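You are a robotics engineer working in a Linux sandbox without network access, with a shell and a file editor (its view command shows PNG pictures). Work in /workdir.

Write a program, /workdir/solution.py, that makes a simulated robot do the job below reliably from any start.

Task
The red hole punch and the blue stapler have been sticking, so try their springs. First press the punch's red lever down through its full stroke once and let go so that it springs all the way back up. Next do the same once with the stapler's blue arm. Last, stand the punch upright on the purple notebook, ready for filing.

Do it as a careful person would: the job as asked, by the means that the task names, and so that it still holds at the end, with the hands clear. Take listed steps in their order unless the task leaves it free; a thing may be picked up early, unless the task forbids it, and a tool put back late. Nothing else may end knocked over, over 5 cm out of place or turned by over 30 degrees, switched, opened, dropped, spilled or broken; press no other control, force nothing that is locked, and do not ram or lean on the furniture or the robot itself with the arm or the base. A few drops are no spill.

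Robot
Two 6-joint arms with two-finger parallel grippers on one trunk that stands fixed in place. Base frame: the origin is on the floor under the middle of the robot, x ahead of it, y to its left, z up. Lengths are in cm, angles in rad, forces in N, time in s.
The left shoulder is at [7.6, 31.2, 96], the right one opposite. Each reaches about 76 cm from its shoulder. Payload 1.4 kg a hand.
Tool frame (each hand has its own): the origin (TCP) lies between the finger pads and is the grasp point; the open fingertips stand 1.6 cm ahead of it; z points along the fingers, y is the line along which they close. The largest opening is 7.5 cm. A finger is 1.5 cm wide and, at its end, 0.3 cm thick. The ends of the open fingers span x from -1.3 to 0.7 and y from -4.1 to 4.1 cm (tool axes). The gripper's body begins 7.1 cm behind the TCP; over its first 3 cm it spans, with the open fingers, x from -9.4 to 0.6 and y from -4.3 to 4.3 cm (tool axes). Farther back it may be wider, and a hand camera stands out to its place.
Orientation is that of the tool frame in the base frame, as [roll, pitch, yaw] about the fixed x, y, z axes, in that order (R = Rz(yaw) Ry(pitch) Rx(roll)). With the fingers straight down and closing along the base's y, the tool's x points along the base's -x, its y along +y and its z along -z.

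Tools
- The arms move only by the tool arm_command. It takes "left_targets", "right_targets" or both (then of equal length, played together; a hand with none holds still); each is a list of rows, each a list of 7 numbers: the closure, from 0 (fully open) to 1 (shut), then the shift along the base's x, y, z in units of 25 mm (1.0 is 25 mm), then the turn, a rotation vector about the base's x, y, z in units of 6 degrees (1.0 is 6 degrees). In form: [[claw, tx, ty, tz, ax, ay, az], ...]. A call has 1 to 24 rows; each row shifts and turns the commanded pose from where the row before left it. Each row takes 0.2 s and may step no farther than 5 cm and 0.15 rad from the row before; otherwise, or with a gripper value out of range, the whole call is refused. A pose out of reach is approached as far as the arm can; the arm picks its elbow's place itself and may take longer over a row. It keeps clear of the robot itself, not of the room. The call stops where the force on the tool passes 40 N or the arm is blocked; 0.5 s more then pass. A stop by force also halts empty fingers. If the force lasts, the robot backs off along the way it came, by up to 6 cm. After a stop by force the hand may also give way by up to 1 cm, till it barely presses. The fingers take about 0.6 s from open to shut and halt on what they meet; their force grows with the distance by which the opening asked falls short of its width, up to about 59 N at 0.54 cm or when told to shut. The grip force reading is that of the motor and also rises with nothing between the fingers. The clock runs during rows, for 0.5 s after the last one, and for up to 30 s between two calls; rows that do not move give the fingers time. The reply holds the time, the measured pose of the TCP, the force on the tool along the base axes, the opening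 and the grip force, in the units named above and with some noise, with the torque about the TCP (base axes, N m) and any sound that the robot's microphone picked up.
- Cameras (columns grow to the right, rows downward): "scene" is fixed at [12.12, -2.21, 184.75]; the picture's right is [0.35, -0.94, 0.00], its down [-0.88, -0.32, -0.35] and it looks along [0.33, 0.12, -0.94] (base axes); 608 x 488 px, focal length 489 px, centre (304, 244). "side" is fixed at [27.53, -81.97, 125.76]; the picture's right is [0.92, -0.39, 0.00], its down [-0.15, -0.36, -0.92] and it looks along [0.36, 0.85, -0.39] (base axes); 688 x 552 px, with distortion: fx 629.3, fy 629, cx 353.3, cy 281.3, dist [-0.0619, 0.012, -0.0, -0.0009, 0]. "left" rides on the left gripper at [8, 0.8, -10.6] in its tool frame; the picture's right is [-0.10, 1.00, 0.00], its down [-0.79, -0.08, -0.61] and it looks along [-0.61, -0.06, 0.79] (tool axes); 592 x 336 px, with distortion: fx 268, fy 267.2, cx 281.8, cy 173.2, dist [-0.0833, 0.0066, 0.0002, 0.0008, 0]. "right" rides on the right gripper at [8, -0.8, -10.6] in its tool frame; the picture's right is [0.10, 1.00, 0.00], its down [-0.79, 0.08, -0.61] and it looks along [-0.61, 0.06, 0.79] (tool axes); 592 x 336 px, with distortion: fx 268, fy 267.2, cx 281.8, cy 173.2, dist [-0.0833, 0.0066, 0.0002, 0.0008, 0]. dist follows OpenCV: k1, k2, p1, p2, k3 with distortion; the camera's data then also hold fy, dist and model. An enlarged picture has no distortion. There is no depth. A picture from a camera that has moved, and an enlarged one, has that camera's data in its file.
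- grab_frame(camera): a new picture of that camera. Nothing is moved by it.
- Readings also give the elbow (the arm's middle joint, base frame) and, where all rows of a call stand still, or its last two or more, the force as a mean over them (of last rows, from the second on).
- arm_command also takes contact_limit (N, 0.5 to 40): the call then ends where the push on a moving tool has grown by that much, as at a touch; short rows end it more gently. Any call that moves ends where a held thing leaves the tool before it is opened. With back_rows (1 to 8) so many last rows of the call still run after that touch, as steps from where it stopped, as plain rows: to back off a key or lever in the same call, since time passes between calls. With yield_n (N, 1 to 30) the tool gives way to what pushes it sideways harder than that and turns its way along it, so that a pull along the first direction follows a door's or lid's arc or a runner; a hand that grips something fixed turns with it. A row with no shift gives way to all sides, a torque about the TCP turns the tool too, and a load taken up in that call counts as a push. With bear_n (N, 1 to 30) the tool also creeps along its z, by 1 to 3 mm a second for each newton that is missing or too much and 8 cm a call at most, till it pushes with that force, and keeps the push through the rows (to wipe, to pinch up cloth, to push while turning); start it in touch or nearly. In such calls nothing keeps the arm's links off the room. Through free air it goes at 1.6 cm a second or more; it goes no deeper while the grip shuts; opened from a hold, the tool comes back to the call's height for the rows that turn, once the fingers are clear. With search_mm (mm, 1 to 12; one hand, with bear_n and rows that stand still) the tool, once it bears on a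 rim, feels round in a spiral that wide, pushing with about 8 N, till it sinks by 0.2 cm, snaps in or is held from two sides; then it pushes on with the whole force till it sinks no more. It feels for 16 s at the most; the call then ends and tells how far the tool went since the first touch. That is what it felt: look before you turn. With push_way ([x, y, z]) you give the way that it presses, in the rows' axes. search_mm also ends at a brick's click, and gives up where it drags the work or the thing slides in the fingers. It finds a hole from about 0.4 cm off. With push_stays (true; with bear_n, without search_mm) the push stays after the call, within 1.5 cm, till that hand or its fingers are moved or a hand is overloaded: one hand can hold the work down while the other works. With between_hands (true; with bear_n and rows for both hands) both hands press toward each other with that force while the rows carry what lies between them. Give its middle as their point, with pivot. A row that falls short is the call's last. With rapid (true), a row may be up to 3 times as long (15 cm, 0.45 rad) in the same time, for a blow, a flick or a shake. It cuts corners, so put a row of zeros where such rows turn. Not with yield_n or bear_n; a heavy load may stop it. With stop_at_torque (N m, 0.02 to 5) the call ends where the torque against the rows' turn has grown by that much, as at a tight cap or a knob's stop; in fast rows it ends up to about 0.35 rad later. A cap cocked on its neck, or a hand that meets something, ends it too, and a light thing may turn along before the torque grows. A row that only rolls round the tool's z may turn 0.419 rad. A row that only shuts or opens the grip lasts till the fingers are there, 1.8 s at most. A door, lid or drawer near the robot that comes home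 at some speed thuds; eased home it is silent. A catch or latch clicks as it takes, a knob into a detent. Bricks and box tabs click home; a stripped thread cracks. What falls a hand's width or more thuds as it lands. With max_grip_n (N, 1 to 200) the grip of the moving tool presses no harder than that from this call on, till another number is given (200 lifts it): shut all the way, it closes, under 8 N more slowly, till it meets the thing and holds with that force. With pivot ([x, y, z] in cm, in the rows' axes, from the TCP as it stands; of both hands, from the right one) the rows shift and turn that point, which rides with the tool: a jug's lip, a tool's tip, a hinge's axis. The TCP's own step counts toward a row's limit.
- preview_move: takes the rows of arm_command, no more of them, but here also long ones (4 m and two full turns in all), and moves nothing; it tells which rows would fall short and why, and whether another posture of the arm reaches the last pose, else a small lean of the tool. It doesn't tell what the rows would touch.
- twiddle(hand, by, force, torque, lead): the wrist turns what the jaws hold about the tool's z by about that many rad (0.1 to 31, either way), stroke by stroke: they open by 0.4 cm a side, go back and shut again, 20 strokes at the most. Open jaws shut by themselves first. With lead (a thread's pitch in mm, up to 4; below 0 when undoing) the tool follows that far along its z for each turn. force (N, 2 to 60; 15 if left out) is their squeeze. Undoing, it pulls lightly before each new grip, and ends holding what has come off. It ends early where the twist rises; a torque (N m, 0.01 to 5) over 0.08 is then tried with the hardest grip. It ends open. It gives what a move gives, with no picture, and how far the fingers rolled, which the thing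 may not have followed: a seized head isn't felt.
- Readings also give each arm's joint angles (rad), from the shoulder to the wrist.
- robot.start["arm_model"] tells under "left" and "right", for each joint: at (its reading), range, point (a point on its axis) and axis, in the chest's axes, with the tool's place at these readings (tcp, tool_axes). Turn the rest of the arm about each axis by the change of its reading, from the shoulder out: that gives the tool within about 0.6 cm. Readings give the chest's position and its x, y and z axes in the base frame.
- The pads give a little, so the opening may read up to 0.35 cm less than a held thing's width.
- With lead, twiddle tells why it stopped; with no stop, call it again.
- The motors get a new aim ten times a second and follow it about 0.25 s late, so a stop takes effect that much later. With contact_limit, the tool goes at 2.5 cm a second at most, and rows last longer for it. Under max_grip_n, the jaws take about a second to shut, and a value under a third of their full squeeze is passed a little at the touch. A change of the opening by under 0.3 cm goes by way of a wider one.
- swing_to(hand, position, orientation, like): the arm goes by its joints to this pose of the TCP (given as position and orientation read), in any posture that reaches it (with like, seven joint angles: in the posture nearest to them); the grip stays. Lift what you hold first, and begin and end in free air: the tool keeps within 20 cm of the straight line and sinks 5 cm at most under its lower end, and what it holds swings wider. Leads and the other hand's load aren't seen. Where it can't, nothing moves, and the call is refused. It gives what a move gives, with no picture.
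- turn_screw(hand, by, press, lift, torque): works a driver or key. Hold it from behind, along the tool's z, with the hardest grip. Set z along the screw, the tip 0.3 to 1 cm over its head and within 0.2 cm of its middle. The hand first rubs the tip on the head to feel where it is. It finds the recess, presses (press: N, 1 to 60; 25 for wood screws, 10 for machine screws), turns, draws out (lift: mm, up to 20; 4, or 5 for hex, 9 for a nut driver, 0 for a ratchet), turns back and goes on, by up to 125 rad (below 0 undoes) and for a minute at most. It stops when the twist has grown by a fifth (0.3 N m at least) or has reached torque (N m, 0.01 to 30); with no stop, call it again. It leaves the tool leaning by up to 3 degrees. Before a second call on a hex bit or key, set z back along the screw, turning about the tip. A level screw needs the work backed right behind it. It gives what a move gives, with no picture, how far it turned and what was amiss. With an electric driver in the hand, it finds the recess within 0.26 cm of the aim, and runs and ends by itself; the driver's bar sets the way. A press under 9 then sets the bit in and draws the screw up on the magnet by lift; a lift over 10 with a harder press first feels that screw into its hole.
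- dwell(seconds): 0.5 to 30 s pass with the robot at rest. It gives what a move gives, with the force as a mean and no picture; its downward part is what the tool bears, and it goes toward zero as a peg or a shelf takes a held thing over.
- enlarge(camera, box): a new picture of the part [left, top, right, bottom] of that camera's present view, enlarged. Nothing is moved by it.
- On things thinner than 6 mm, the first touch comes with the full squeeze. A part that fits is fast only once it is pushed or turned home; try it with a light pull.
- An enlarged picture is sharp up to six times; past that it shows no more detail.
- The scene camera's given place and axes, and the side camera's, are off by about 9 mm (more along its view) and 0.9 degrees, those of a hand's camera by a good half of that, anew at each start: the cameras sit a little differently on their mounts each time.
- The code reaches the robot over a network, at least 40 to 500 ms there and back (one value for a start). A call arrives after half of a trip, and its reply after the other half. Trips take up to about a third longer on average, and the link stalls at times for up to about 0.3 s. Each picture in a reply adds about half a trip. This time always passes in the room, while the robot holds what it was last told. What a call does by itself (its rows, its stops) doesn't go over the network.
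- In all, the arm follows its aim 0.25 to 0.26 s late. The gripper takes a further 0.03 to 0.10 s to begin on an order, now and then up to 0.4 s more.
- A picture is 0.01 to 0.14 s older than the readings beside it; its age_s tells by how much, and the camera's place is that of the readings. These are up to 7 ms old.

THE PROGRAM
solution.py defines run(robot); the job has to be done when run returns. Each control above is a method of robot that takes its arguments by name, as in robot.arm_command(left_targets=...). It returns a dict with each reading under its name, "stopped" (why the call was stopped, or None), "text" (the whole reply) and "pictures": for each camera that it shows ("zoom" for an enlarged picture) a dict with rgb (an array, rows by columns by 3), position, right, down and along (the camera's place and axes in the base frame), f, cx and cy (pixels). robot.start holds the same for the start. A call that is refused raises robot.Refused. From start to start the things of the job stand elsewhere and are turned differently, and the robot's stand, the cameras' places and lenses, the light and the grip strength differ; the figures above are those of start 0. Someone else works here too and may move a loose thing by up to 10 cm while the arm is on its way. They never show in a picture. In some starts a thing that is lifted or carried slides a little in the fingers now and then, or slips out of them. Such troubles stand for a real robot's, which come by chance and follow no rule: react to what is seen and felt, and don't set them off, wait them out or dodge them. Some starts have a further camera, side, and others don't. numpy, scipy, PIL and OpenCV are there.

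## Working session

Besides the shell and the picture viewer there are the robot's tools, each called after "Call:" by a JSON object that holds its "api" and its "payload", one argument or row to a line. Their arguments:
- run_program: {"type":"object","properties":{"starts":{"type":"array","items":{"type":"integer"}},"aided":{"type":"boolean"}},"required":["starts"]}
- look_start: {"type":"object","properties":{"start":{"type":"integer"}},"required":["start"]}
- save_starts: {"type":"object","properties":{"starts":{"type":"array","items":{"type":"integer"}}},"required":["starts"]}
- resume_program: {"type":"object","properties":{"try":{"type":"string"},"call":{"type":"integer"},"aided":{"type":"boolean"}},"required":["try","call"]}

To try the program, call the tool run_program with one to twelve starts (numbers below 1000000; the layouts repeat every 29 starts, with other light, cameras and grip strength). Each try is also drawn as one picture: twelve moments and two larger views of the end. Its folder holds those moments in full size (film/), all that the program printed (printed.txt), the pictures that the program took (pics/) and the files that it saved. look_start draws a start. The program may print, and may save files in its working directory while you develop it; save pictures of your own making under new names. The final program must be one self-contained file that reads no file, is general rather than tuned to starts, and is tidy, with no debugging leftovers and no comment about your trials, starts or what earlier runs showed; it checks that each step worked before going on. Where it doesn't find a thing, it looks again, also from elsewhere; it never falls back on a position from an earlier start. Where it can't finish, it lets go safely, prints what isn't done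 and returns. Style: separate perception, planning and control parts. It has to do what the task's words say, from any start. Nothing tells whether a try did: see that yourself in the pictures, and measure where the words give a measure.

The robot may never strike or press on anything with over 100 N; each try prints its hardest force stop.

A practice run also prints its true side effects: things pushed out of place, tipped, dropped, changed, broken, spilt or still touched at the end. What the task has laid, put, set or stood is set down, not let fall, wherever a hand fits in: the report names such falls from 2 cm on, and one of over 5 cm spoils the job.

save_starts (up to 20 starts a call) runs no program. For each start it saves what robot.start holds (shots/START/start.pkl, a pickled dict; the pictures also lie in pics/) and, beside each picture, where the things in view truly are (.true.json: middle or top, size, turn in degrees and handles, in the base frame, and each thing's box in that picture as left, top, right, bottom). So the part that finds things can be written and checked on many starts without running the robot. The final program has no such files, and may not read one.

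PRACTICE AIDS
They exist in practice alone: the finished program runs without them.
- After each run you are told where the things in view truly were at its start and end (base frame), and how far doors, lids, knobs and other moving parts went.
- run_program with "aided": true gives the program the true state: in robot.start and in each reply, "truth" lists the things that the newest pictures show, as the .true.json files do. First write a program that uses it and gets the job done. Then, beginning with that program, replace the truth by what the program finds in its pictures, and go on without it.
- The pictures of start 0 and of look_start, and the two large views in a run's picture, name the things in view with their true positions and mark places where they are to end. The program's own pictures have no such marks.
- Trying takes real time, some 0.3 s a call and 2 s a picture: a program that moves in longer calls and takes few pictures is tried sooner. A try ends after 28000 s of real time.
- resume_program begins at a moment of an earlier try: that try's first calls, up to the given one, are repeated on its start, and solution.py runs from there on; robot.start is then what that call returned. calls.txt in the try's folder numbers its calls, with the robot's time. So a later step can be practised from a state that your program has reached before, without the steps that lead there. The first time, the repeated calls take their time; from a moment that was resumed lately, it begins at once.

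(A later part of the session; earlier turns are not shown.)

Call:
{"api": "run_program", "payload": {
  "starts": [404,405,406,407,408,409,410,411,412]
}}

```text
start 404: the program ran to its end; ended at 149 s after 104 calls; force stops 0; side effects: none; picture: runs/058_start404/film.png
truly, at the start (base frame, cm): hole punch lever middle [63.1, 24.8, 85.8], turned to -0.0 degrees (shut 0.0, open 16.0); stapler arm middle [64.1, 10.0, 84.1], turned to -0.0 degrees (shut 0.0, open 9.0); hole punch middle [62.6, 23.9, 81.9], turned 150.0 degrees; notebook middle [63.6, -20.3, 80.6], turned 96.0 degrees; sponge middle [63.7, -40.0, 81.6]; mug middle [65.7, -3.0, 84.7], turned 150.0 degrees; spray bottle middle [81.7, -38.0, 93.5], turned -90.0 degrees; spray bottle trigger middle [81.7, -34.3, 102.5], turned to -0.0 degrees (shut 0.0, open 20.0)
truly, at the end (base frame, cm): hole punch lever middle [64.1, -18.1, 87.1], turned to -0.0 degrees (shut 0.0, open 16.0); stapler arm middle [64.1, 10.0, 84.1], turned to -0.0 degrees (shut 0.0, open 9.0); hole punch middle [64.5, -19.0, 83.2], turned -159.0 degrees; notebook middle [63.6, -20.3, 80.6], turned 97.0 degrees
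truly, parts that move: hole punch lever turns from 0 (shut) to 16 (open) degrees: -0 at the start, -0 to 16 on the way, -0 at the end; stapler arm turns from 0 (shut) to 9 (open) degrees: -0 at the start, -0 to 9 on the way, -0 at the end; spray bottle trigger turns from 0 (shut) to 20 (open) degrees: -0 at the start, -0 to -0 on the way, -0 at the end; top sideboard drawer slides from 0 (shut) to 308 (open) mm: 0 at the start, 0 to 0 on the way, 0 at the end
Done.

start 405: the program ran to its end; ended at 135 s after 101 calls; force stops 0; side effects: none; picture: runs/058_start405/film.png
truly, at the start (base frame, cm): hole punch lever middle [60.9, 30.1, 85.8], turned to -0.0 degrees (shut 0.0, open 16.0); stapler arm middle [59.1, 15.0, 84.1], turned to -0.0 degrees (shut 0.0, open 9.0); hole punch middle [61.9, 30.0, 81.9], turned -94.0 degrees; notebook middle [61.0, -17.0, 80.6], turned 0.0 degrees; sponge middle [58.7, -35.0, 81.6]; spray bottle middle [76.7, -33.0, 93.5], turned -90.0 degrees; mug middle [60.7, 2.0, 84.7], turned 150.0 degrees; spray bottle trigger middle [76.7, -29.3, 102.5], turned to -0.0 degrees (shut 0.0, open 20.0); stapler middle [59.0, 15.0, 81.6], turned 0.0 degrees
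truly, at the end (base frame, cm): hole punch lever middle [60.2, -17.2, 87.1], turned to -0.0 degrees (shut 0.0, open 16.0); stapler arm middle [59.1, 15.0, 84.1], turned to -0.0 degrees (shut 0.0, open 9.0); hole punch middle [61.2, -17.4, 83.2], turned -100.0 degrees; notebook middle [61.0, -17.0, 80.6], turned 0.0 degrees
truly, parts that move: hole punch lever turns from 0 (shut) to 16 (open) degrees: -0 at the start, -0 to 16 on the way, -0 at the end; stapler arm turns from 0 (shut) to 9 (open) degrees: -0 at the start, -0 to 9 on the way, -0 at the end; spray bottle trigger turns from 0 (shut) to 20 (open) degrees: -0 at the start, -0 to -0 on the way, -0 at the end; top sideboard drawer slides from 0 (shut) to 308 (open) mm: 0 at the start, 0 to 0 on the way, 0 at the end
Done.

start 406: the program ran to its end; ended at 131 s after 96 calls; force stops 0; side effects: none; picture: runs/058_start406/film.png
truly, at the start (base frame, cm): hole punch lever middle [55.7, 20.6, 85.8], turned to -0.0 degrees (shut 0.0, open 16.0); stapler arm middle [59.1, 5.0, 84.1], turned to -0.0 degrees (shut 0.0, open 9.0); hole punch middle [56.6, 20.1, 81.9], turned -120.0 degrees; notebook middle [63.3, -27.9, 80.6], turned 0.0 degrees; mug middle [60.7, -8.0, 84.7], turned 150.0 degrees
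truly, at the end (base frame, cm): hole punch lever middle [62.3, -27.1, 87.1], turned to -0.0 degrees (shut 0.0, open 16.0); stapler arm middle [59.1, 5.0, 84.1], turned to -0.0 degrees (shut 0.0, open 9.0); hole punch middle [62.7, -28.0, 83.2], turned -160.0 degrees; notebook middle [63.3, -27.9, 80.6], turned 0.0 degrees; sponge middle [58.7, -45.0, 81.6]
truly, parts that move: hole punch lever turns from 0 (shut) to 16 (open) degrees: -0 at the start, -0 to 16 on the way, -0 at the end; stapler arm turns from 0 (shut) to 9 (open) degrees: -0 at the start, -0 to 9 on the way, -0 at the end; top sideboard drawer slides from 0 (shut) to 308 (open) mm: 0 at the start, 0 to 0 on the way, 0 at the end; spray bottle trigger turns from 0 (shut) to 20 (open) degrees: -0 at the start, -0 to -0 on the way, -0 at the end
Done.

start 407: the program ran to its end; ended at 219 s after 138 calls; force stops 0; side effects: none; picture: runs/058_start407/film.png
truly, at the start (base frame, cm): hole punch lever middle [62.8, 20.5, 85.8], turned to -0.0 degrees (shut 0.0, open 16.0); stapler arm middle [59.1, 10.0, 84.1], turned to -0.0 degrees (shut 0.0, open 9.0); hole punch middle [62.6, 21.5, 81.9], turned 10.0 degrees; notebook middle [60.7, -21.8, 80.6], turned 174.0 degrees; sponge middle [58.7, -40.0, 81.6]; mug middle [60.7, -3.0, 84.7], turned 150.0 degrees; spray bottle middle [76.7, -38.0, 93.5], turned -90.0 degrees; spray bottle trigger middle [76.7, -34.3, 102.5], turned to -0.0 degrees (shut 0.0, open 20.0); tumbler middle [78.7, -10.0, 84.6], turned 0.0 degrees
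truly, at the end (base frame, cm): hole punch lever middle [58.7, -21.3, 87.1], turned to -0.0 degrees (shut 0.0, open 16.0); stapler arm middle [59.1, 10.0, 84.1], turned to -0.0 degrees (shut 0.0, open 9.0); hole punch middle [59.7, -21.6, 83.2], turned -102.0 degrees; notebook middle [60.7, -21.8, 80.6], turned 174.0 degrees; sponge middle [58.7, -40.0, 81.6]
truly, parts that move: hole punch lever turns from 0 (shut) to 16 (open) degrees: -0 at the start, -0 to 16 on the way, -0 at the end; stapler arm turns from 0 (shut) to 9 (open) degrees: -0 at the start, -0 to 9 on the way, -0 at the end; spray bottle trigger turns from 0 (shut) to 20 (open) degrees: -0 at the start, -0 to -0 on the way, -0 at the end; top sideboard drawer slides from 0 (shut) to 308 (open) mm: 0 at the start, 0 to 0 on the way, 0 at the end
Done.

start 408: the program ran to its end; ended at 223 s after 133 calls; force stops 0; side effects: none; picture: runs/058_start408/film.png
truly, at the start (base frame, cm): hole punch lever middle [67.4, 23.5, 85.8], turned to -0.0 degrees (shut 0.0, open 16.0); stapler arm middle [64.1, 10.0, 84.1], turned to -0.0 degrees (shut 0.0, open 9.0); hole punch middle [66.7, 22.7, 81.9], turned 137.0 degrees; notebook middle [65.5, -23.1, 80.6], turned 89.0 degrees; sponge middle [63.7, -40.0, 81.6]; mug middle [65.7, -3.0, 84.7], turned 150.0 degrees; spray bottle middle [81.7, -38.0, 93.5], turned -90.0 degrees; spray bottle trigger middle [81.7, -34.3, 102.5], turned to -0.0 degrees (shut 0.0, open 20.0)
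truly, at the end (base frame, cm): hole punch lever middle [64.1, -20.7, 87.1], turned to -0.0 degrees (shut 0.0, open 16.0); stapler arm middle [64.1, 10.0, 84.1], turned to -0.0 degrees (shut 0.0, open 9.0); hole punch middle [64.2, -21.7, 83.2], turned -176.0 degrees; notebook middle [65.5, -23.1, 80.6], turned 89.0 degrees
truly, parts that move: hole punch lever turns from 0 (shut) to 16 (open) degrees: -0 at the start, -0 to 16 on the way, -0 at the end; stapler arm turns from 0 (shut) to 9 (open) degrees: -0 at the start, -0 to 9 on the way, -0 at the end; spray bottle trigger turns from 0 (shut) to 20 (open) degrees: -0 at the start, -0 to -0 on the way, -0 at the end; top sideboard drawer slides from 0 (shut) to 308 (open) mm: 0 at the start, 0 to 0 on the way, 0 at the end
Done.

start 409: the program ran to its end; ended at 200 s after 114 calls; force stops 0; side effects: none; picture: runs/058_start409/film.png
truly, at the start (base frame, cm): hole punch lever middle [52.8, 27.8, 85.8], turned to -0.0 degrees (shut 0.0, open 16.0); stapler arm middle [59.1, 10.0, 84.1], turned to -0.0 degrees (shut 0.0, open 9.0); hole punch middle [53.4, 26.9, 81.9], turned -147.0 degrees; notebook middle [57.3, -21.0, 80.6], turned 101.0 degrees; sponge middle [58.7, -40.0, 81.6]; mug middle [60.7, -3.0, 84.7], turned 150.0 degrees; spray bottle middle [76.7, -38.0, 93.5], turned -90.0 degrees; spray bottle trigger middle [76.7, -34.3, 102.5], turned to -0.0 degrees (shut 0.0, open 20.0); tumbler middle [78.7, -10.0, 84.6], turned 0.0 degrees
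truly, at the end (base frame, cm): hole punch lever middle [55.3, -20.5, 87.1], turned to -0.0 degrees (shut 0.0, open 16.0); stapler arm middle [59.1, 10.0, 84.1], turned to -0.0 degrees (shut 0.0, open 9.0); hole punch middle [55.7, -21.4, 83.2], turned -158.0 degrees; notebook middle [57.3, -21.0, 80.6], turned 101.0 degrees; sponge middle [58.7, -40.0, 81.6]
truly, parts that move: hole punch lever turns from 0 (shut) to 16 (open) degrees: -0 at the start, -0 to 16 on the way, -0 at the end; stapler arm turns from 0 (shut) to 9 (open) degrees: -0 at the start, -0 to 9 on the way, -0 at the end; spray bottle trigger turns from 0 (shut) to 20 (open) degrees: -0 at the start, -0 to -0 on the way, -0 at the end; top sideboard drawer slides from 0 (shut) to 308 (open) mm: 0 at the start, 0 to 0 on the way, 0 at the end
Trying again: the hole punch does not stand as it did
Done.

start 410: the program ran to its end; ended at 149 s after 99 calls; force stops 0; side effects: none; picture: runs/058_start410/film.png
truly, at the start (base frame, cm): hole punch lever middle [56.3, 24.2, 85.8], turned to -0.0 degrees (shut 0.0, open 16.0); stapler arm middle [59.1, 10.0, 84.1], turned to -0.0 degrees (shut 0.0, open 9.0); hole punch middle [56.1, 25.2, 81.9], turned 10.0 degrees; notebook middle [58.5, -21.6, 80.6], turned 106.0 degrees; sponge middle [58.7, -40.0, 81.6]; mug middle [60.7, -3.0, 84.7], turned 150.0 degrees; spray bottle middle [76.7, -38.0, 93.5], turned -90.0 degrees; spray bottle trigger middle [76.7, -34.3, 102.5], turned to -0.0 degrees (shut 0.0, open 20.0); tumbler middle [78.7, -10.0, 84.6], turned 0.0 degrees
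truly, at the end (base frame, cm): hole punch lever middle [56.5, -21.8, 87.1], turned to -0.0 degrees (shut 0.0, open 16.0); stapler arm middle [59.1, 10.0, 84.1], turned to -0.0 degrees (shut 0.0, open 9.0); hole punch middle [57.5, -21.7, 83.2], turned -80.0 degrees; notebook middle [58.5, -21.6, 80.6], turned 106.0 degrees; sponge middle [58.7, -40.0, 81.6]
truly, parts that move: hole punch lever turns from 0 (shut) to 16 (open) degrees: -0 at the start, -0 to 16 on the way, -0 at the end; stapler arm turns from 0 (shut) to 9 (open) degrees: -0 at the start, -0 to 9 on the way, -0 at the end; spray bottle trigger turns from 0 (shut) to 20 (open) degrees: -0 at the start, -0 to -0 on the way, -0 at the end; top sideboard drawer slides from 0 (shut) to 308 (open) mm: 0 at the start, 0 to 0 on the way, 0 at the end
Done.

start 411: the program ran to its end; ended at 145 s after 99 calls; force stops 0; side effects: none; picture: runs/058_start411/film.png
truly, at the start (base frame, cm): hole punch lever middle [61.0, 32.4, 85.8], turned to -0.0 degrees (shut 0.0, open 16.0); stapler arm middle [64.1, 15.0, 84.1], turned to -0.0 degrees (shut 0.0, open 9.0); hole punch middle [61.5, 31.5, 81.9], turned -152.0 degrees; notebook middle [61.0, -16.8, 80.6], turned -79.0 degrees; sponge middle [63.7, -35.0, 81.6]; mug middle [65.7, 2.0, 84.7], turned 150.0 degrees; spray bottle middle [81.7, -33.0, 93.5], turned -90.0 degrees; spray bottle trigger middle [81.7, -29.3, 102.5], turned to -0.0 degrees (shut 0.0, open 20.0)
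truly, at the end (base frame, cm): hole punch lever middle [61.3, -14.8, 87.1], turned to -0.0 degrees (shut 0.0, open 16.0); stapler arm middle [64.1, 15.0, 84.1], turned to -0.0 degrees (shut 0.0, open 9.0); hole punch middle [61.8, -15.7, 83.2], turned -154.0 degrees; notebook middle [61.0, -16.8, 80.6], turned -79.0 degrees
truly, parts that move: hole punch lever turns from 0 (shut) to 16 (open) degrees: -0 at the start, -0 to 16 on the way, -0 at the end; stapler arm turns from 0 (shut) to 9 (open) degrees: -0 at the start, -0 to 9 on the way, -0 at the end; spray bottle trigger turns from 0 (shut) to 20 (open) degrees: -0 at the start, -0 to -0 on the way, -0 at the end; top sideboard drawer slides from 0 (shut) to 308 (open) mm: 0 at the start, 0 to 0 on the way, 0 at the end
Done.

start 412: the program ran to its end; ended at 133 s after 97 calls; force stops 0; side effects: none; picture: runs/058_start412/film.png
truly, at the start (base frame, cm): hole punch lever middle [52.0, 18.6, 85.8], turned to -0.0 degrees (shut 0.0, open 16.0); stapler arm middle [59.1, 5.0, 84.1], turned to -0.0 degrees (shut 0.0, open 9.0); hole punch middle [52.0, 19.6, 81.9], turned -1.0 degrees; notebook middle [59.6, -24.7, 80.6], turned 85.0 degrees; mug middle [60.7, -8.0, 84.7], turned 150.0 degrees; stapler middle [59.0, 5.0, 81.6], turned 0.0 degrees
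truly, at the end (base frame, cm): hole punch lever middle [58.1, -25.0, 87.1], turned to -0.0 degrees (shut 0.0, open 16.0); stapler arm middle [59.1, 5.0, 84.1], turned to -0.0 degrees (shut 0.0, open 9.0); hole punch middle [59.1, -25.0, 83.2], turned -92.0 degrees; notebook middle [59.6, -24.7, 80.6], turned 85.0 degrees; sponge middle [58.7, -45.0, 81.6]
truly, parts that move: hole punch lever turns from 0 (shut) to 16 (open) degrees: -0 at the start, -0 to 16 on the way, -0 at the end; stapler arm turns from 0 (shut) to 9 (open) degrees: -0 at the start, -0 to 9 on the way, -0 at the end; top sideboard drawer slides from 0 (shut) to 308 (open) mm: 0 at the start, 0 to 0 on the way, 0 at the end; spray bottle trigger turns from 0 (shut) to 20 (open) degrees: -0 at the start, -0 to -0 on the way, -0 at the end
Done.
```

Call:
{"api": "run_program", "payload": {
  "starts": [413,414,415,416,417,418,419,420]
}}

```text
start 413: the program ran to its end; ended at 203 s after 140 calls; force stops 0; side effects: none; picture: runs/059_start413/film.png
truly, at the start (base frame, cm): hole punch lever middle [68.3, 25.0, 85.8], turned to -0.0 degrees (shut 0.0, open 16.0); stapler arm middle [64.1, 5.0, 84.1], turned to -0.0 degrees (shut 0.0, open 9.0); hole punch middle [69.2, 24.6, 81.9], turned -115.0 degrees; notebook middle [66.0, -27.0, 80.6], turned 0.0 degrees; sponge middle [63.7, -45.0, 81.6]; mug middle [65.7, -8.0, 84.7], turned 150.0 degrees; spray bottle middle [81.7, -43.0, 93.5], turned -90.0 degrees; stapler middle [64.0, 5.0, 81.6], turned 0.0 degrees
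truly, at the end (base frame, cm): hole punch lever middle [65.1, -26.4, 87.1], turned to -0.0 degrees (shut 0.0, open 16.0); stapler arm middle [64.1, 5.0, 84.1], turned to -0.0 degrees (shut 0.0, open 9.0); hole punch middle [66.1, -26.6, 83.2], turned -99.0 degrees; notebook middle [66.0, -27.0, 80.6], turned 0.0 degrees
truly, parts that move: hole punch lever turns from 0 (shut) to 16 (open) degrees: -0 at the start, -0 to 16 on the way, -0 at the end; stapler arm turns from 0 (shut) to 9 (open) degrees: -0 at the start, -0 to 9 on the way, -0 at the end; spray bottle trigger turns from 0 (shut) to 20 (open) degrees: -0 at the start, -0 to -0 on the way, -0 at the end; top sideboard drawer slides from 0 (shut) to 308 (open) mm: 0 at the start, 0 to 0 on the way, 0 at the end
Done.

start 414: the program ran to its end; ended at 146 s after 99 calls; force stops 0; side effects: none; picture: runs/059_start414/film.png
truly, at the start (base frame, cm): hole punch lever middle [62.5, 26.8, 85.8], turned to -0.0 degrees (shut 0.0, open 16.0); stapler arm middle [59.1, 10.0, 84.1], turned to -0.0 degrees (shut 0.0, open 9.0); hole punch middle [63.4, 27.3, 81.9], turned -61.0 degrees; notebook middle [55.2, -22.3, 80.6], turned 102.0 degrees; sponge middle [58.7, -40.0, 81.6]; mug middle [60.7, -3.0, 84.7], turned 150.0 degrees; spray bottle middle [76.7, -38.0, 93.5], turned -90.0 degrees; spray bottle trigger middle [76.7, -34.3, 102.5], turned to -0.0 degrees (shut 0.0, open 20.0); stapler middle [59.0, 10.0, 81.6], turned 0.0 degrees; tumbler middle [78.7, -10.0, 84.6], turned 0.0 degrees
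truly, at the end (base frame, cm): hole punch lever middle [54.0, -21.5, 87.1], turned to -0.0 degrees (shut 0.0, open 16.0); stapler arm middle [59.1, 10.0, 84.1], turned to -0.0 degrees (shut 0.0, open 9.0); hole punch middle [55.0, -21.8, 83.2], turned -102.0 degrees; notebook middle [55.2, -22.3, 80.6], turned 102.0 degrees; sponge middle [58.7, -40.0, 81.6]
truly, parts that move: hole punch lever turns from 0 (shut) to 16 (open) degrees: -0 at the start, -0 to 16 on the way, -0 at the end; stapler arm turns from 0 (shut) to 9 (open) degrees: -0 at the start, -0 to 9 on the way, -0 at the end; spray bottle trigger turns from 0 (shut) to 20 (open) degrees: -0 at the start, -0 to -0 on the way, -0 at the end; top sideboard drawer slides from 0 (shut) to 308 (open) mm: 0 at the start, 0 to 0 on the way, 0 at the end
Done.

start 415: the program ran to its end; ended at 140 s after 98 calls; force stops 0; side effects: none; picture: runs/059_start415/film.png
truly, at the start (base frame, cm): hole punch lever middle [60.0, 26.5, 85.8], turned to -0.0 degrees (shut 0.0, open 16.0); stapler arm middle [64.1, 15.0, 84.1], turned to -0.0 degrees (shut 0.0, open 9.0); hole punch middle [60.9, 27.0, 81.9], turned -59.0 degrees; notebook middle [59.7, -18.8, 80.6], turned -83.0 degrees; sponge middle [63.7, -35.0, 81.6]; mug middle [65.7, 2.0, 84.7], turned 150.0 degrees; spray bottle middle [81.7, -33.0, 93.5], turned -90.0 degrees; spray bottle trigger middle [81.7, -29.3, 102.5], turned to -0.0 degrees (shut 0.0, open 20.0)
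truly, at the end (base frame, cm): hole punch lever middle [58.4, -18.9, 87.1], turned to -0.0 degrees (shut 0.0, open 16.0); stapler arm middle [64.1, 15.0, 84.1], turned to -0.0 degrees (shut 0.0, open 9.0); hole punch middle [59.5, -19.0, 83.2], turned -93.0 degrees; notebook middle [59.7, -18.8, 80.6], turned -83.0 degrees
truly, parts that move: hole punch lever turns from 0 (shut) to 16 (open) degrees: -0 at the start, -0 to 16 on the way, -0 at the end; stapler arm turns from 0 (shut) to 9 (open) degrees: -0 at the start, -0 to 9 on the way, -0 at the end; spray bottle trigger turns from 0 (shut) to 20 (open) degrees: -0 at the start, -0 to -0 on the way, -0 at the end; top sideboard drawer slides from 0 (shut) to 308 (open) mm: 0 at the start, 0 to 0 on the way, 0 at the end
Done.

start 416: the program ran to its end; ended at 246 s after 138 calls; force stops 0; side effects: none; picture: runs/059_start416/film.png
truly, at the start (base frame, cm): hole punch lever middle [66.6, 16.7, 85.8], turned to -0.0 degrees (shut 0.0, open 16.0); stapler arm middle [59.1, 5.0, 84.1], turned to -0.0 degrees (shut 0.0, open 9.0); hole punch middle [66.7, 17.7, 81.9], turned -7.0 degrees; notebook middle [59.8, -25.1, 80.6], turned 100.0 degrees; sponge middle [58.7, -45.0, 81.6]; mug middle [60.7, -8.0, 84.7], turned 150.0 degrees; spray bottle middle [76.7, -43.0, 93.5], turned -90.0 degrees; spray bottle trigger middle [76.7, -39.3, 102.5], turned to -0.0 degrees (shut 0.0, open 20.0); stapler middle [59.0, 5.0, 81.6], turned 0.0 degrees; tumbler middle [78.7, -15.0, 84.6], turned 0.0 degrees
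truly, at the end (base frame, cm): hole punch lever middle [58.5, -25.2, 87.1], turned to -0.0 degrees (shut 0.0, open 16.0); stapler arm middle [59.1, 5.0, 84.1], turned to -0.0 degrees (shut 0.0, open 9.0); hole punch middle [59.6, -25.0, 83.2], turned -82.0 degrees; notebook middle [59.8, -25.1, 80.6], turned 99.0 degrees; sponge middle [58.7, -45.0, 81.6]
truly, parts that move: hole punch lever turns from 0 (shut) to 16 (open) degrees: -0 at the start, -0 to 16 on the way, -0 at the end; stapler arm turns from 0 (shut) to 9 (open) degrees: -0 at the start, -0 to 9 on the way, -0 at the end; spray bottle trigger turns from 0 (shut) to 20 (open) degrees: -0 at the start, -0 to -0 on the way, -0 at the end; top sideboard drawer slides from 0 (shut) to 308 (open) mm: 0 at the start, 0 to 0 on the way, 0 at the end
Done.

start 417: the program ran to its end; ended at 155 s after 100 calls; force stops 0; side effects: none; picture: runs/059_start417/film.png
truly, at the start (base frame, cm): hole punch lever middle [58.0, 25.2, 85.8], turned to -0.0 degrees (shut 0.0, open 16.0); stapler arm middle [64.1, 10.0, 84.1], turned to -0.0 degrees (shut 0.0, open 9.0); hole punch middle [59.0, 24.9, 81.9], turned -109.0 degrees; notebook middle [62.8, -21.2, 80.6], turned -90.0 degrees; sponge middle [63.7, -40.0, 81.6]; mug middle [65.7, -3.0, 84.7], turned 150.0 degrees; spray bottle middle [81.7, -38.0, 93.5], turned -90.0 degrees; spray bottle trigger middle [81.7, -34.3, 102.5], turned to -0.0 degrees (shut 0.0, open 20.0)
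truly, at the end (base frame, cm): hole punch lever middle [62.0, -21.0, 87.1], turned to -0.0 degrees (shut 0.0, open 16.0); stapler arm middle [64.1, 10.0, 84.1], turned to -0.0 degrees (shut 0.0, open 9.0); hole punch middle [63.0, -21.4, 83.2], turned -110.0 degrees; notebook middle [62.8, -21.2, 80.6], turned -90.0 degrees
truly, parts that move: hole punch lever turns from 0 (shut) to 16 (open) degrees: -0 at the start, -0 to 16 on the way, -0 at the end; stapler arm turns from 0 (shut) to 9 (open) degrees: -0 at the start, -0 to 9 on the way, -0 at the end; spray bottle trigger turns from 0 (shut) to 20 (open) degrees: -0 at the start, -0 to -0 on the way, -0 at the end; top sideboard drawer slides from 0 (shut) to 308 (open) mm: 0 at the start, 0 to 0 on the way, 0 at the end
Done.

start 418: the program ran to its end; ended at 162 s after 97 calls; force stops 0; side effects: none; picture: runs/059_start418/film.png
truly, at the start (base frame, cm): hole punch lever middle [51.6, 25.4, 85.8], turned to -0.0 degrees (shut 0.0, open 16.0); stapler arm middle [59.1, 10.0, 84.1], turned to -0.0 degrees (shut 0.0, open 9.0); hole punch middle [51.4, 24.4, 81.9], turned 169.0 degrees; notebook middle [58.0, -22.8, 80.6], turned 98.0 degrees; sponge middle [58.7, -40.0, 81.6]; mug middle [60.7, -3.0, 84.7], turned 150.0 degrees; spray bottle middle [76.7, -38.0, 93.5], turned -90.0 degrees; spray bottle trigger middle [76.7, -34.3, 102.5], turned to -0.0 degrees (shut 0.0, open 20.0); tumbler middle [78.7, -10.0, 84.6], turned 0.0 degrees
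truly, at the end (base frame, cm): hole punch lever middle [57.5, -21.7, 87.1], turned to -0.0 degrees (shut 0.0, open 16.0); stapler arm middle [59.1, 10.0, 84.1], turned to -0.0 degrees (shut 0.0, open 9.0); hole punch middle [57.5, -22.7, 83.2], turned 180.0 degrees; notebook middle [58.0, -22.8, 80.6], turned 98.0 degrees; sponge middle [58.7, -40.0, 81.6]
truly, parts that move: hole punch lever turns from 0 (shut) to 16 (open) degrees: -0 at the start, -0 to 16 on the way, -0 at the end; stapler arm turns from 0 (shut) to 9 (open) degrees: -0 at the start, -0 to 9 on the way, -0 at the end; spray bottle trigger turns from 0 (shut) to 20 (open) degrees: -0 at the start, -0 to -0 on the way, -0 at the end; top sideboard drawer slides from 0 (shut) to 308 (open) mm: 0 at the start, 0 to 0 on the way, 0 at the end
Done.

start 419: the program ran to its end; ended at 169 s after 100 calls; force stops 0; side effects: none; picture: runs/059_start419/film.png
truly, at the start (base frame, cm): hole punch lever middle [53.3, 20.4, 85.8], turned to -0.0 degrees (shut 0.0, open 16.0); stapler arm middle [59.1, 10.0, 84.1], turned to -0.0 degrees (shut 0.0, open 9.0); hole punch middle [54.3, 20.7, 81.9], turned -71.0 degrees; notebook middle [58.6, -19.4, 80.6], turned -87.0 degrees; sponge middle [58.7, -40.0, 81.6]; mug middle [60.7, -3.0, 84.7], turned 150.0 degrees; spray bottle middle [76.7, -38.0, 93.5], turned -90.0 degrees; spray bottle trigger middle [76.7, -34.3, 102.5], turned to -0.0 degrees (shut 0.0, open 20.0); stapler middle [59.0, 10.0, 81.6], turned 0.0 degrees; tumbler middle [78.7, -10.0, 84.6], turned 0.0 degrees
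truly, at the end (base frame, cm): hole punch lever middle [58.0, -19.8, 87.1], turned to -0.0 degrees (shut 0.0, open 16.0); stapler arm middle [59.1, 10.0, 84.1], turned to -0.0 degrees (shut 0.0, open 9.0); hole punch middle [59.1, -19.8, 83.2], turned -90.0 degrees; notebook middle [58.6, -19.4, 80.6], turned -86.0 degrees; sponge middle [58.7, -40.0, 81.6]
truly, parts that move: hole punch lever turns from 0 (shut) to 16 (open) degrees: -0 at the start, -0 to 16 on the way, -0 at the end; stapler arm turns from 0 (shut) to 9 (open) degrees: -0 at the start, -0 to 9 on the way, -0 at the end; spray bottle trigger turns from 0 (shut) to 20 (open) degrees: -0 at the start, -0 to -0 on the way, -0 at the end; top sideboard drawer slides from 0 (shut) to 308 (open) mm: 0 at the start, 0 to 0 on the way, 0 at the end
Done.

start 420: the program ran to its end; ended at 133 s after 96 calls; force stops 0; side effects: none; picture: runs/059_start420/film.png
truly, at the start (base frame, cm): hole punch lever middle [58.0, 27.6, 85.8], turned to -0.0 degrees (shut 0.0, open 16.0); stapler arm middle [59.1, 10.0, 84.1], turned to -0.0 degrees (shut 0.0, open 9.0); hole punch middle [58.4, 28.5, 81.9], turned -24.0 degrees; notebook middle [57.9, -20.7, 80.6], turned 92.0 degrees; sponge middle [58.7, -40.0, 81.6]; mug middle [60.7, -3.0, 84.7], turned 150.0 degrees; spray bottle middle [76.7, -38.0, 93.5], turned -90.0 degrees; spray bottle trigger middle [76.7, -34.3, 102.5], turned to -0.0 degrees (shut 0.0, open 20.0); tumbler middle [78.7, -10.0, 84.6], turned 0.0 degrees
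truly, at the end (base frame, cm): hole punch lever middle [57.0, -20.9, 87.1], turned to -0.0 degrees (shut 0.0, open 16.0); stapler arm middle [59.1, 10.0, 84.1], turned to -0.0 degrees (shut 0.0, open 9.0); hole punch middle [58.0, -20.7, 83.2], turned -80.0 degrees; notebook middle [57.9, -20.7, 80.6], turned 92.0 degrees; sponge middle [58.7, -40.0, 81.6]
truly, parts that move: hole punch lever turns from 0 (shut) to 16 (open) degrees: -0 at the start, -0 to 16 on the way, -0 at the end; stapler arm turns from 0 (shut) to 9 (open) degrees: -0 at the start, -0 to 9 on the way, -0 at the end; spray bottle trigger turns from 0 (shut) to 20 (open) degrees: -0 at the start, -0 to -0 on the way, -0 at the end; top sideboard drawer slides from 0 (shut) to 308 (open) mm: 0 at the start, 0 to 0 on the way, 0 at the end
Done.
```

```bash
cd /workdir && md5sum solution.py dev/final_v12.py && wc -l solution.py && ls runs | tail -35 && python -m py_compile solution.py && grep -n "open(\|pickle\|truth\|imwrite\|np.load\|np.save" solution.py
```

```text
a68c3fd76b5c33dbfcbd5dd122849888  solution.py
a68c3fd76b5c33dbfcbd5dd122849888  dev/final_v12.py
1620 solution.py
056_start386
056_start387
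056_start388
056_start389
056_start390
056_start391
057_start392
057_start393
057_start394
057_start395
057_start396
057_start397
057_start398
057_start399
057_start400
057_start401
057_start402
057_start403
058_start404
058_start405
058_start406
058_start407
058_start408
058_start409
058_start410
058_start411
058_start412
059_start413
059_start414
059_start415
059_start416
059_start417
059_start418
059_start419
059_start420
```

View /workdir/runs/057_start401/film.png

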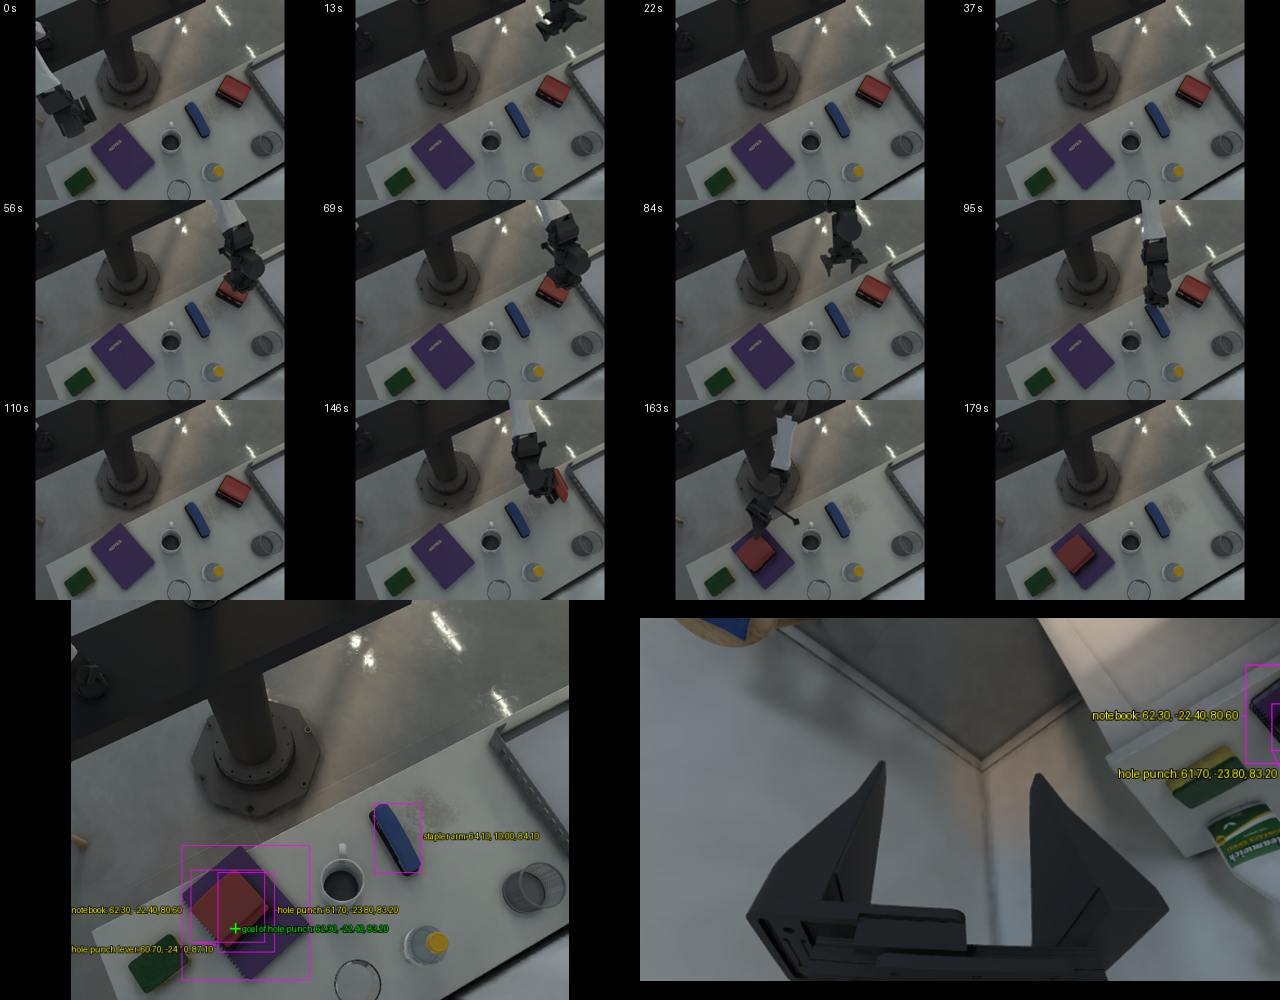

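View /workdir/runs/059_start416/film.png

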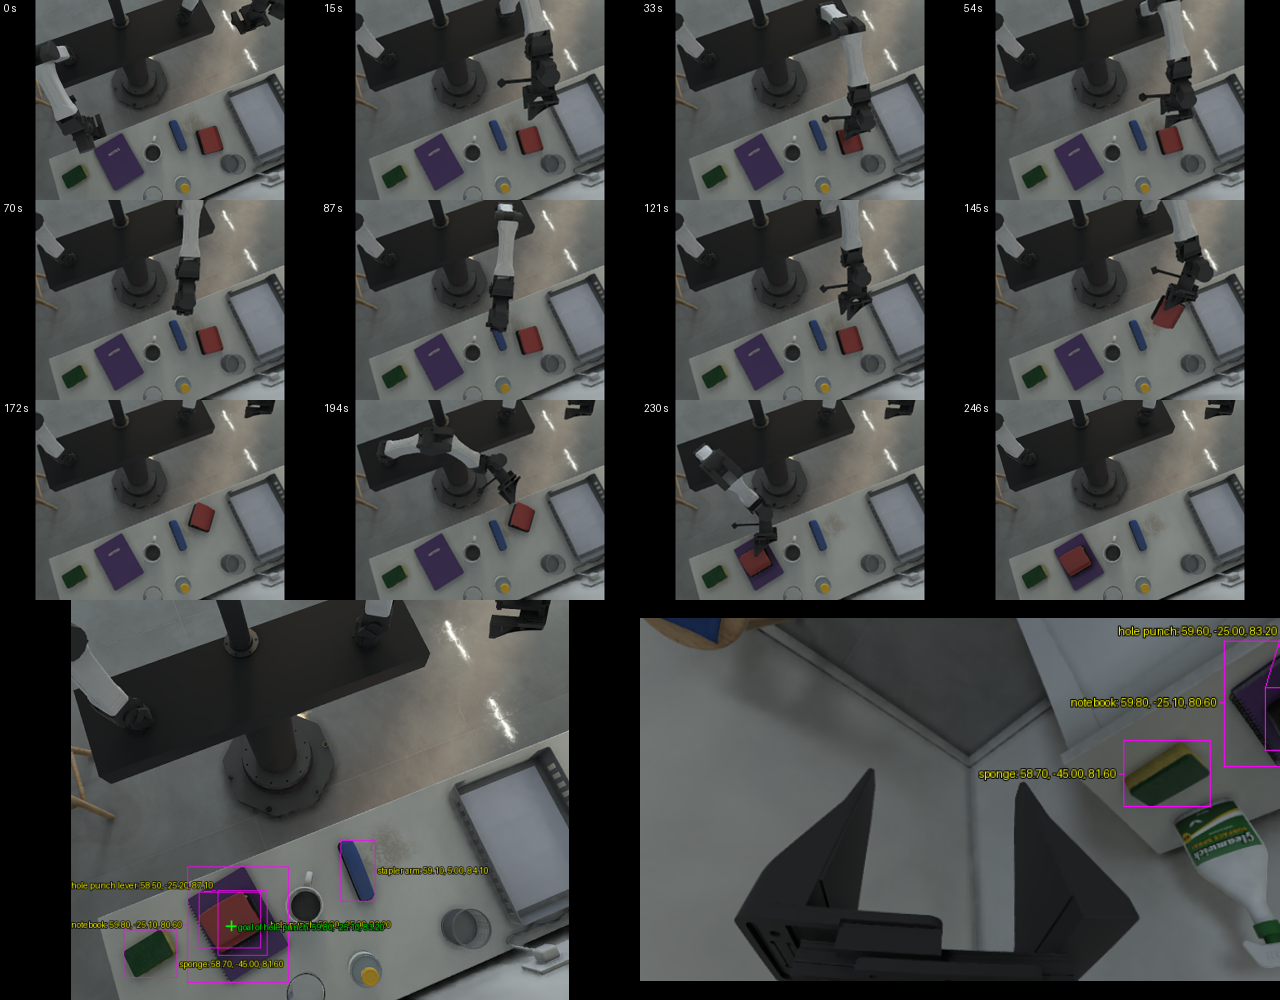

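```bash
cd /workdir && for d in runs/057_start397 runs/057_start401 runs/057_start403 runs/058_start409 runs/059_start416; do echo "== $d"; ls $d; cat $d/printed.txt; done; echo; for d in runs/05[789]_*; do echo "$d: $(tr '\n' '|' < $d/printed.txt | cut -c1-260)"; done
```

```text
== runs/057_start397
calls.txt
film
film.png
pics
printed.txt
solution.py
Trying again: the hole punch does not stand as it did
Done.
== runs/057_start401
calls.txt
film
film.png
pics
printed.txt
solution.py
Trying again: the hole punch does not stand as it did
Trying again: the hole punch does not stand as it did
Done.
== runs/057_start403
calls.txt
film
film.png
pics
printed.txt
solution.py
Trying again: the hole punch does not stand as it did
Done.
== runs/058_start409
calls.txt
film
film.png
pics
printed.txt
solution.py
Trying again: the hole punch does not stand as it did
Done.
== runs/059_start416
calls.txt
film
film.png
pics
printed.txt
solution.py
Done.

runs/057_start392: Done.|
runs/057_start393: Done.|
runs/057_start394: Done.|
runs/057_start395: Done.|
runs/057_start396: Done.|
runs/057_start397: Trying again: the hole punch does not stand as it did|Done.|
runs/057_start398: Done.|
runs/057_start399: Done.|
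runs/057_start400: Done.|
runs/057_start401: Trying again: the hole punch does not stand as it did|Trying again: the hole punch does not stand as it did|Done.|
runs/057_start402: Done.|
runs/057_start403: Trying again: the hole punch does not stand as it did|Done.|
runs/058_start404: Done.|
runs/058_start405: Done.|
runs/058_start406: Done.|
runs/058_start407: Done.|
runs/058_start408: Done.|
runs/058_start409: Trying again: the hole punch does not stand as it did|Done.|
runs/058_start410: Done.|
runs/058_start411: Done.|
runs/058_start412: Done.|
runs/059_start413: Done.|
runs/059_start414: Done.|
runs/059_start415: Done.|
runs/059_start416: Done.|
runs/059_start417: Done.|
runs/059_start418: Done.|
runs/059_start419: Done.|
runs/059_start420: Done.|
```

```bash
cd /workdir && grep -n -B25 -A8 "does not stand as it did" solution.py | head -120; grep -n "#" solution.py | grep -i -E "start|trial|run |try |earlier" | head
```

```text
1354-        found, overview = {}, None
1355-        for camera, view in self.viewpoints():
1356-            overview = view if camera == "scene" else overview
1357-            for shape in (shape for shape in THINGS if shape not in found):
1358-                clear = view.without(found[PUNCH]) if shape is NOTEBOOK and PUNCH in found else view
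1359-                rough = spot(clear, shape)
1360-                if rough is None:
1361-                    continue
1362-                if camera and shape is focus:
1363-                    clear = View(self.rig.enlarged(camera, view, rough.position + 3 * Z, 14))
1364-                thing = locate(clear, rough, self.facings.get(shape))
1365-                if thing.match > GOOD_MATCH and np.linalg.norm(thing.skew) < MOST_SKEW:
1366-                    found[shape] = thing
1367-            if len(found) == len(THINGS):
1368-                self.scene = Scene(overview, list(found.values()), camera_offset(self.offsets))
1369-                return self.scene
1370-        raise GiveUp("cannot find the " + " or the ".join(shape.name for shape in THINGS if shape not in found))
1371-
1372-    @staticmethod
1373-    def confirm(arm, found, expected, tolerance):
1374-        """Accept what a hand's camera shows of a thing; a setback if it is not about where expected."""
1375-        if found.match < FAIR_MATCH:
1376-            raise Setback(f"the {found.shape.name} is not to be seen where it was")
1377-        shift, turned = found.position - expected.position, wrap(found.yaw - expected.yaw)
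1378-        if np.linalg.norm(shift[:2]) > tolerance or abs(turned) > 15 * DEG:
1379:            raise Setback(f"the {found.shape.name} does not stand as it did")
1380-        arm.skew = found.skew
1381-        return found
1382-
1383-    def first_sight(self, arm, shape):
1384-        """The first close look at a thing, which settles its facing and tells how far off the scene camera is."""
1385-        thing = self.scene[shape]
1386-        found = min(Outline(arm.look(), shape, thing.position).fit_each_way(thing, FIRST_DOUBT), key=by_cost)
1387-        if found.match > GOOD_MATCH:
1329:        self.facings = {STAPLER: -np.pi / 2}  # its ends look alike from above: first try the nearer one
```

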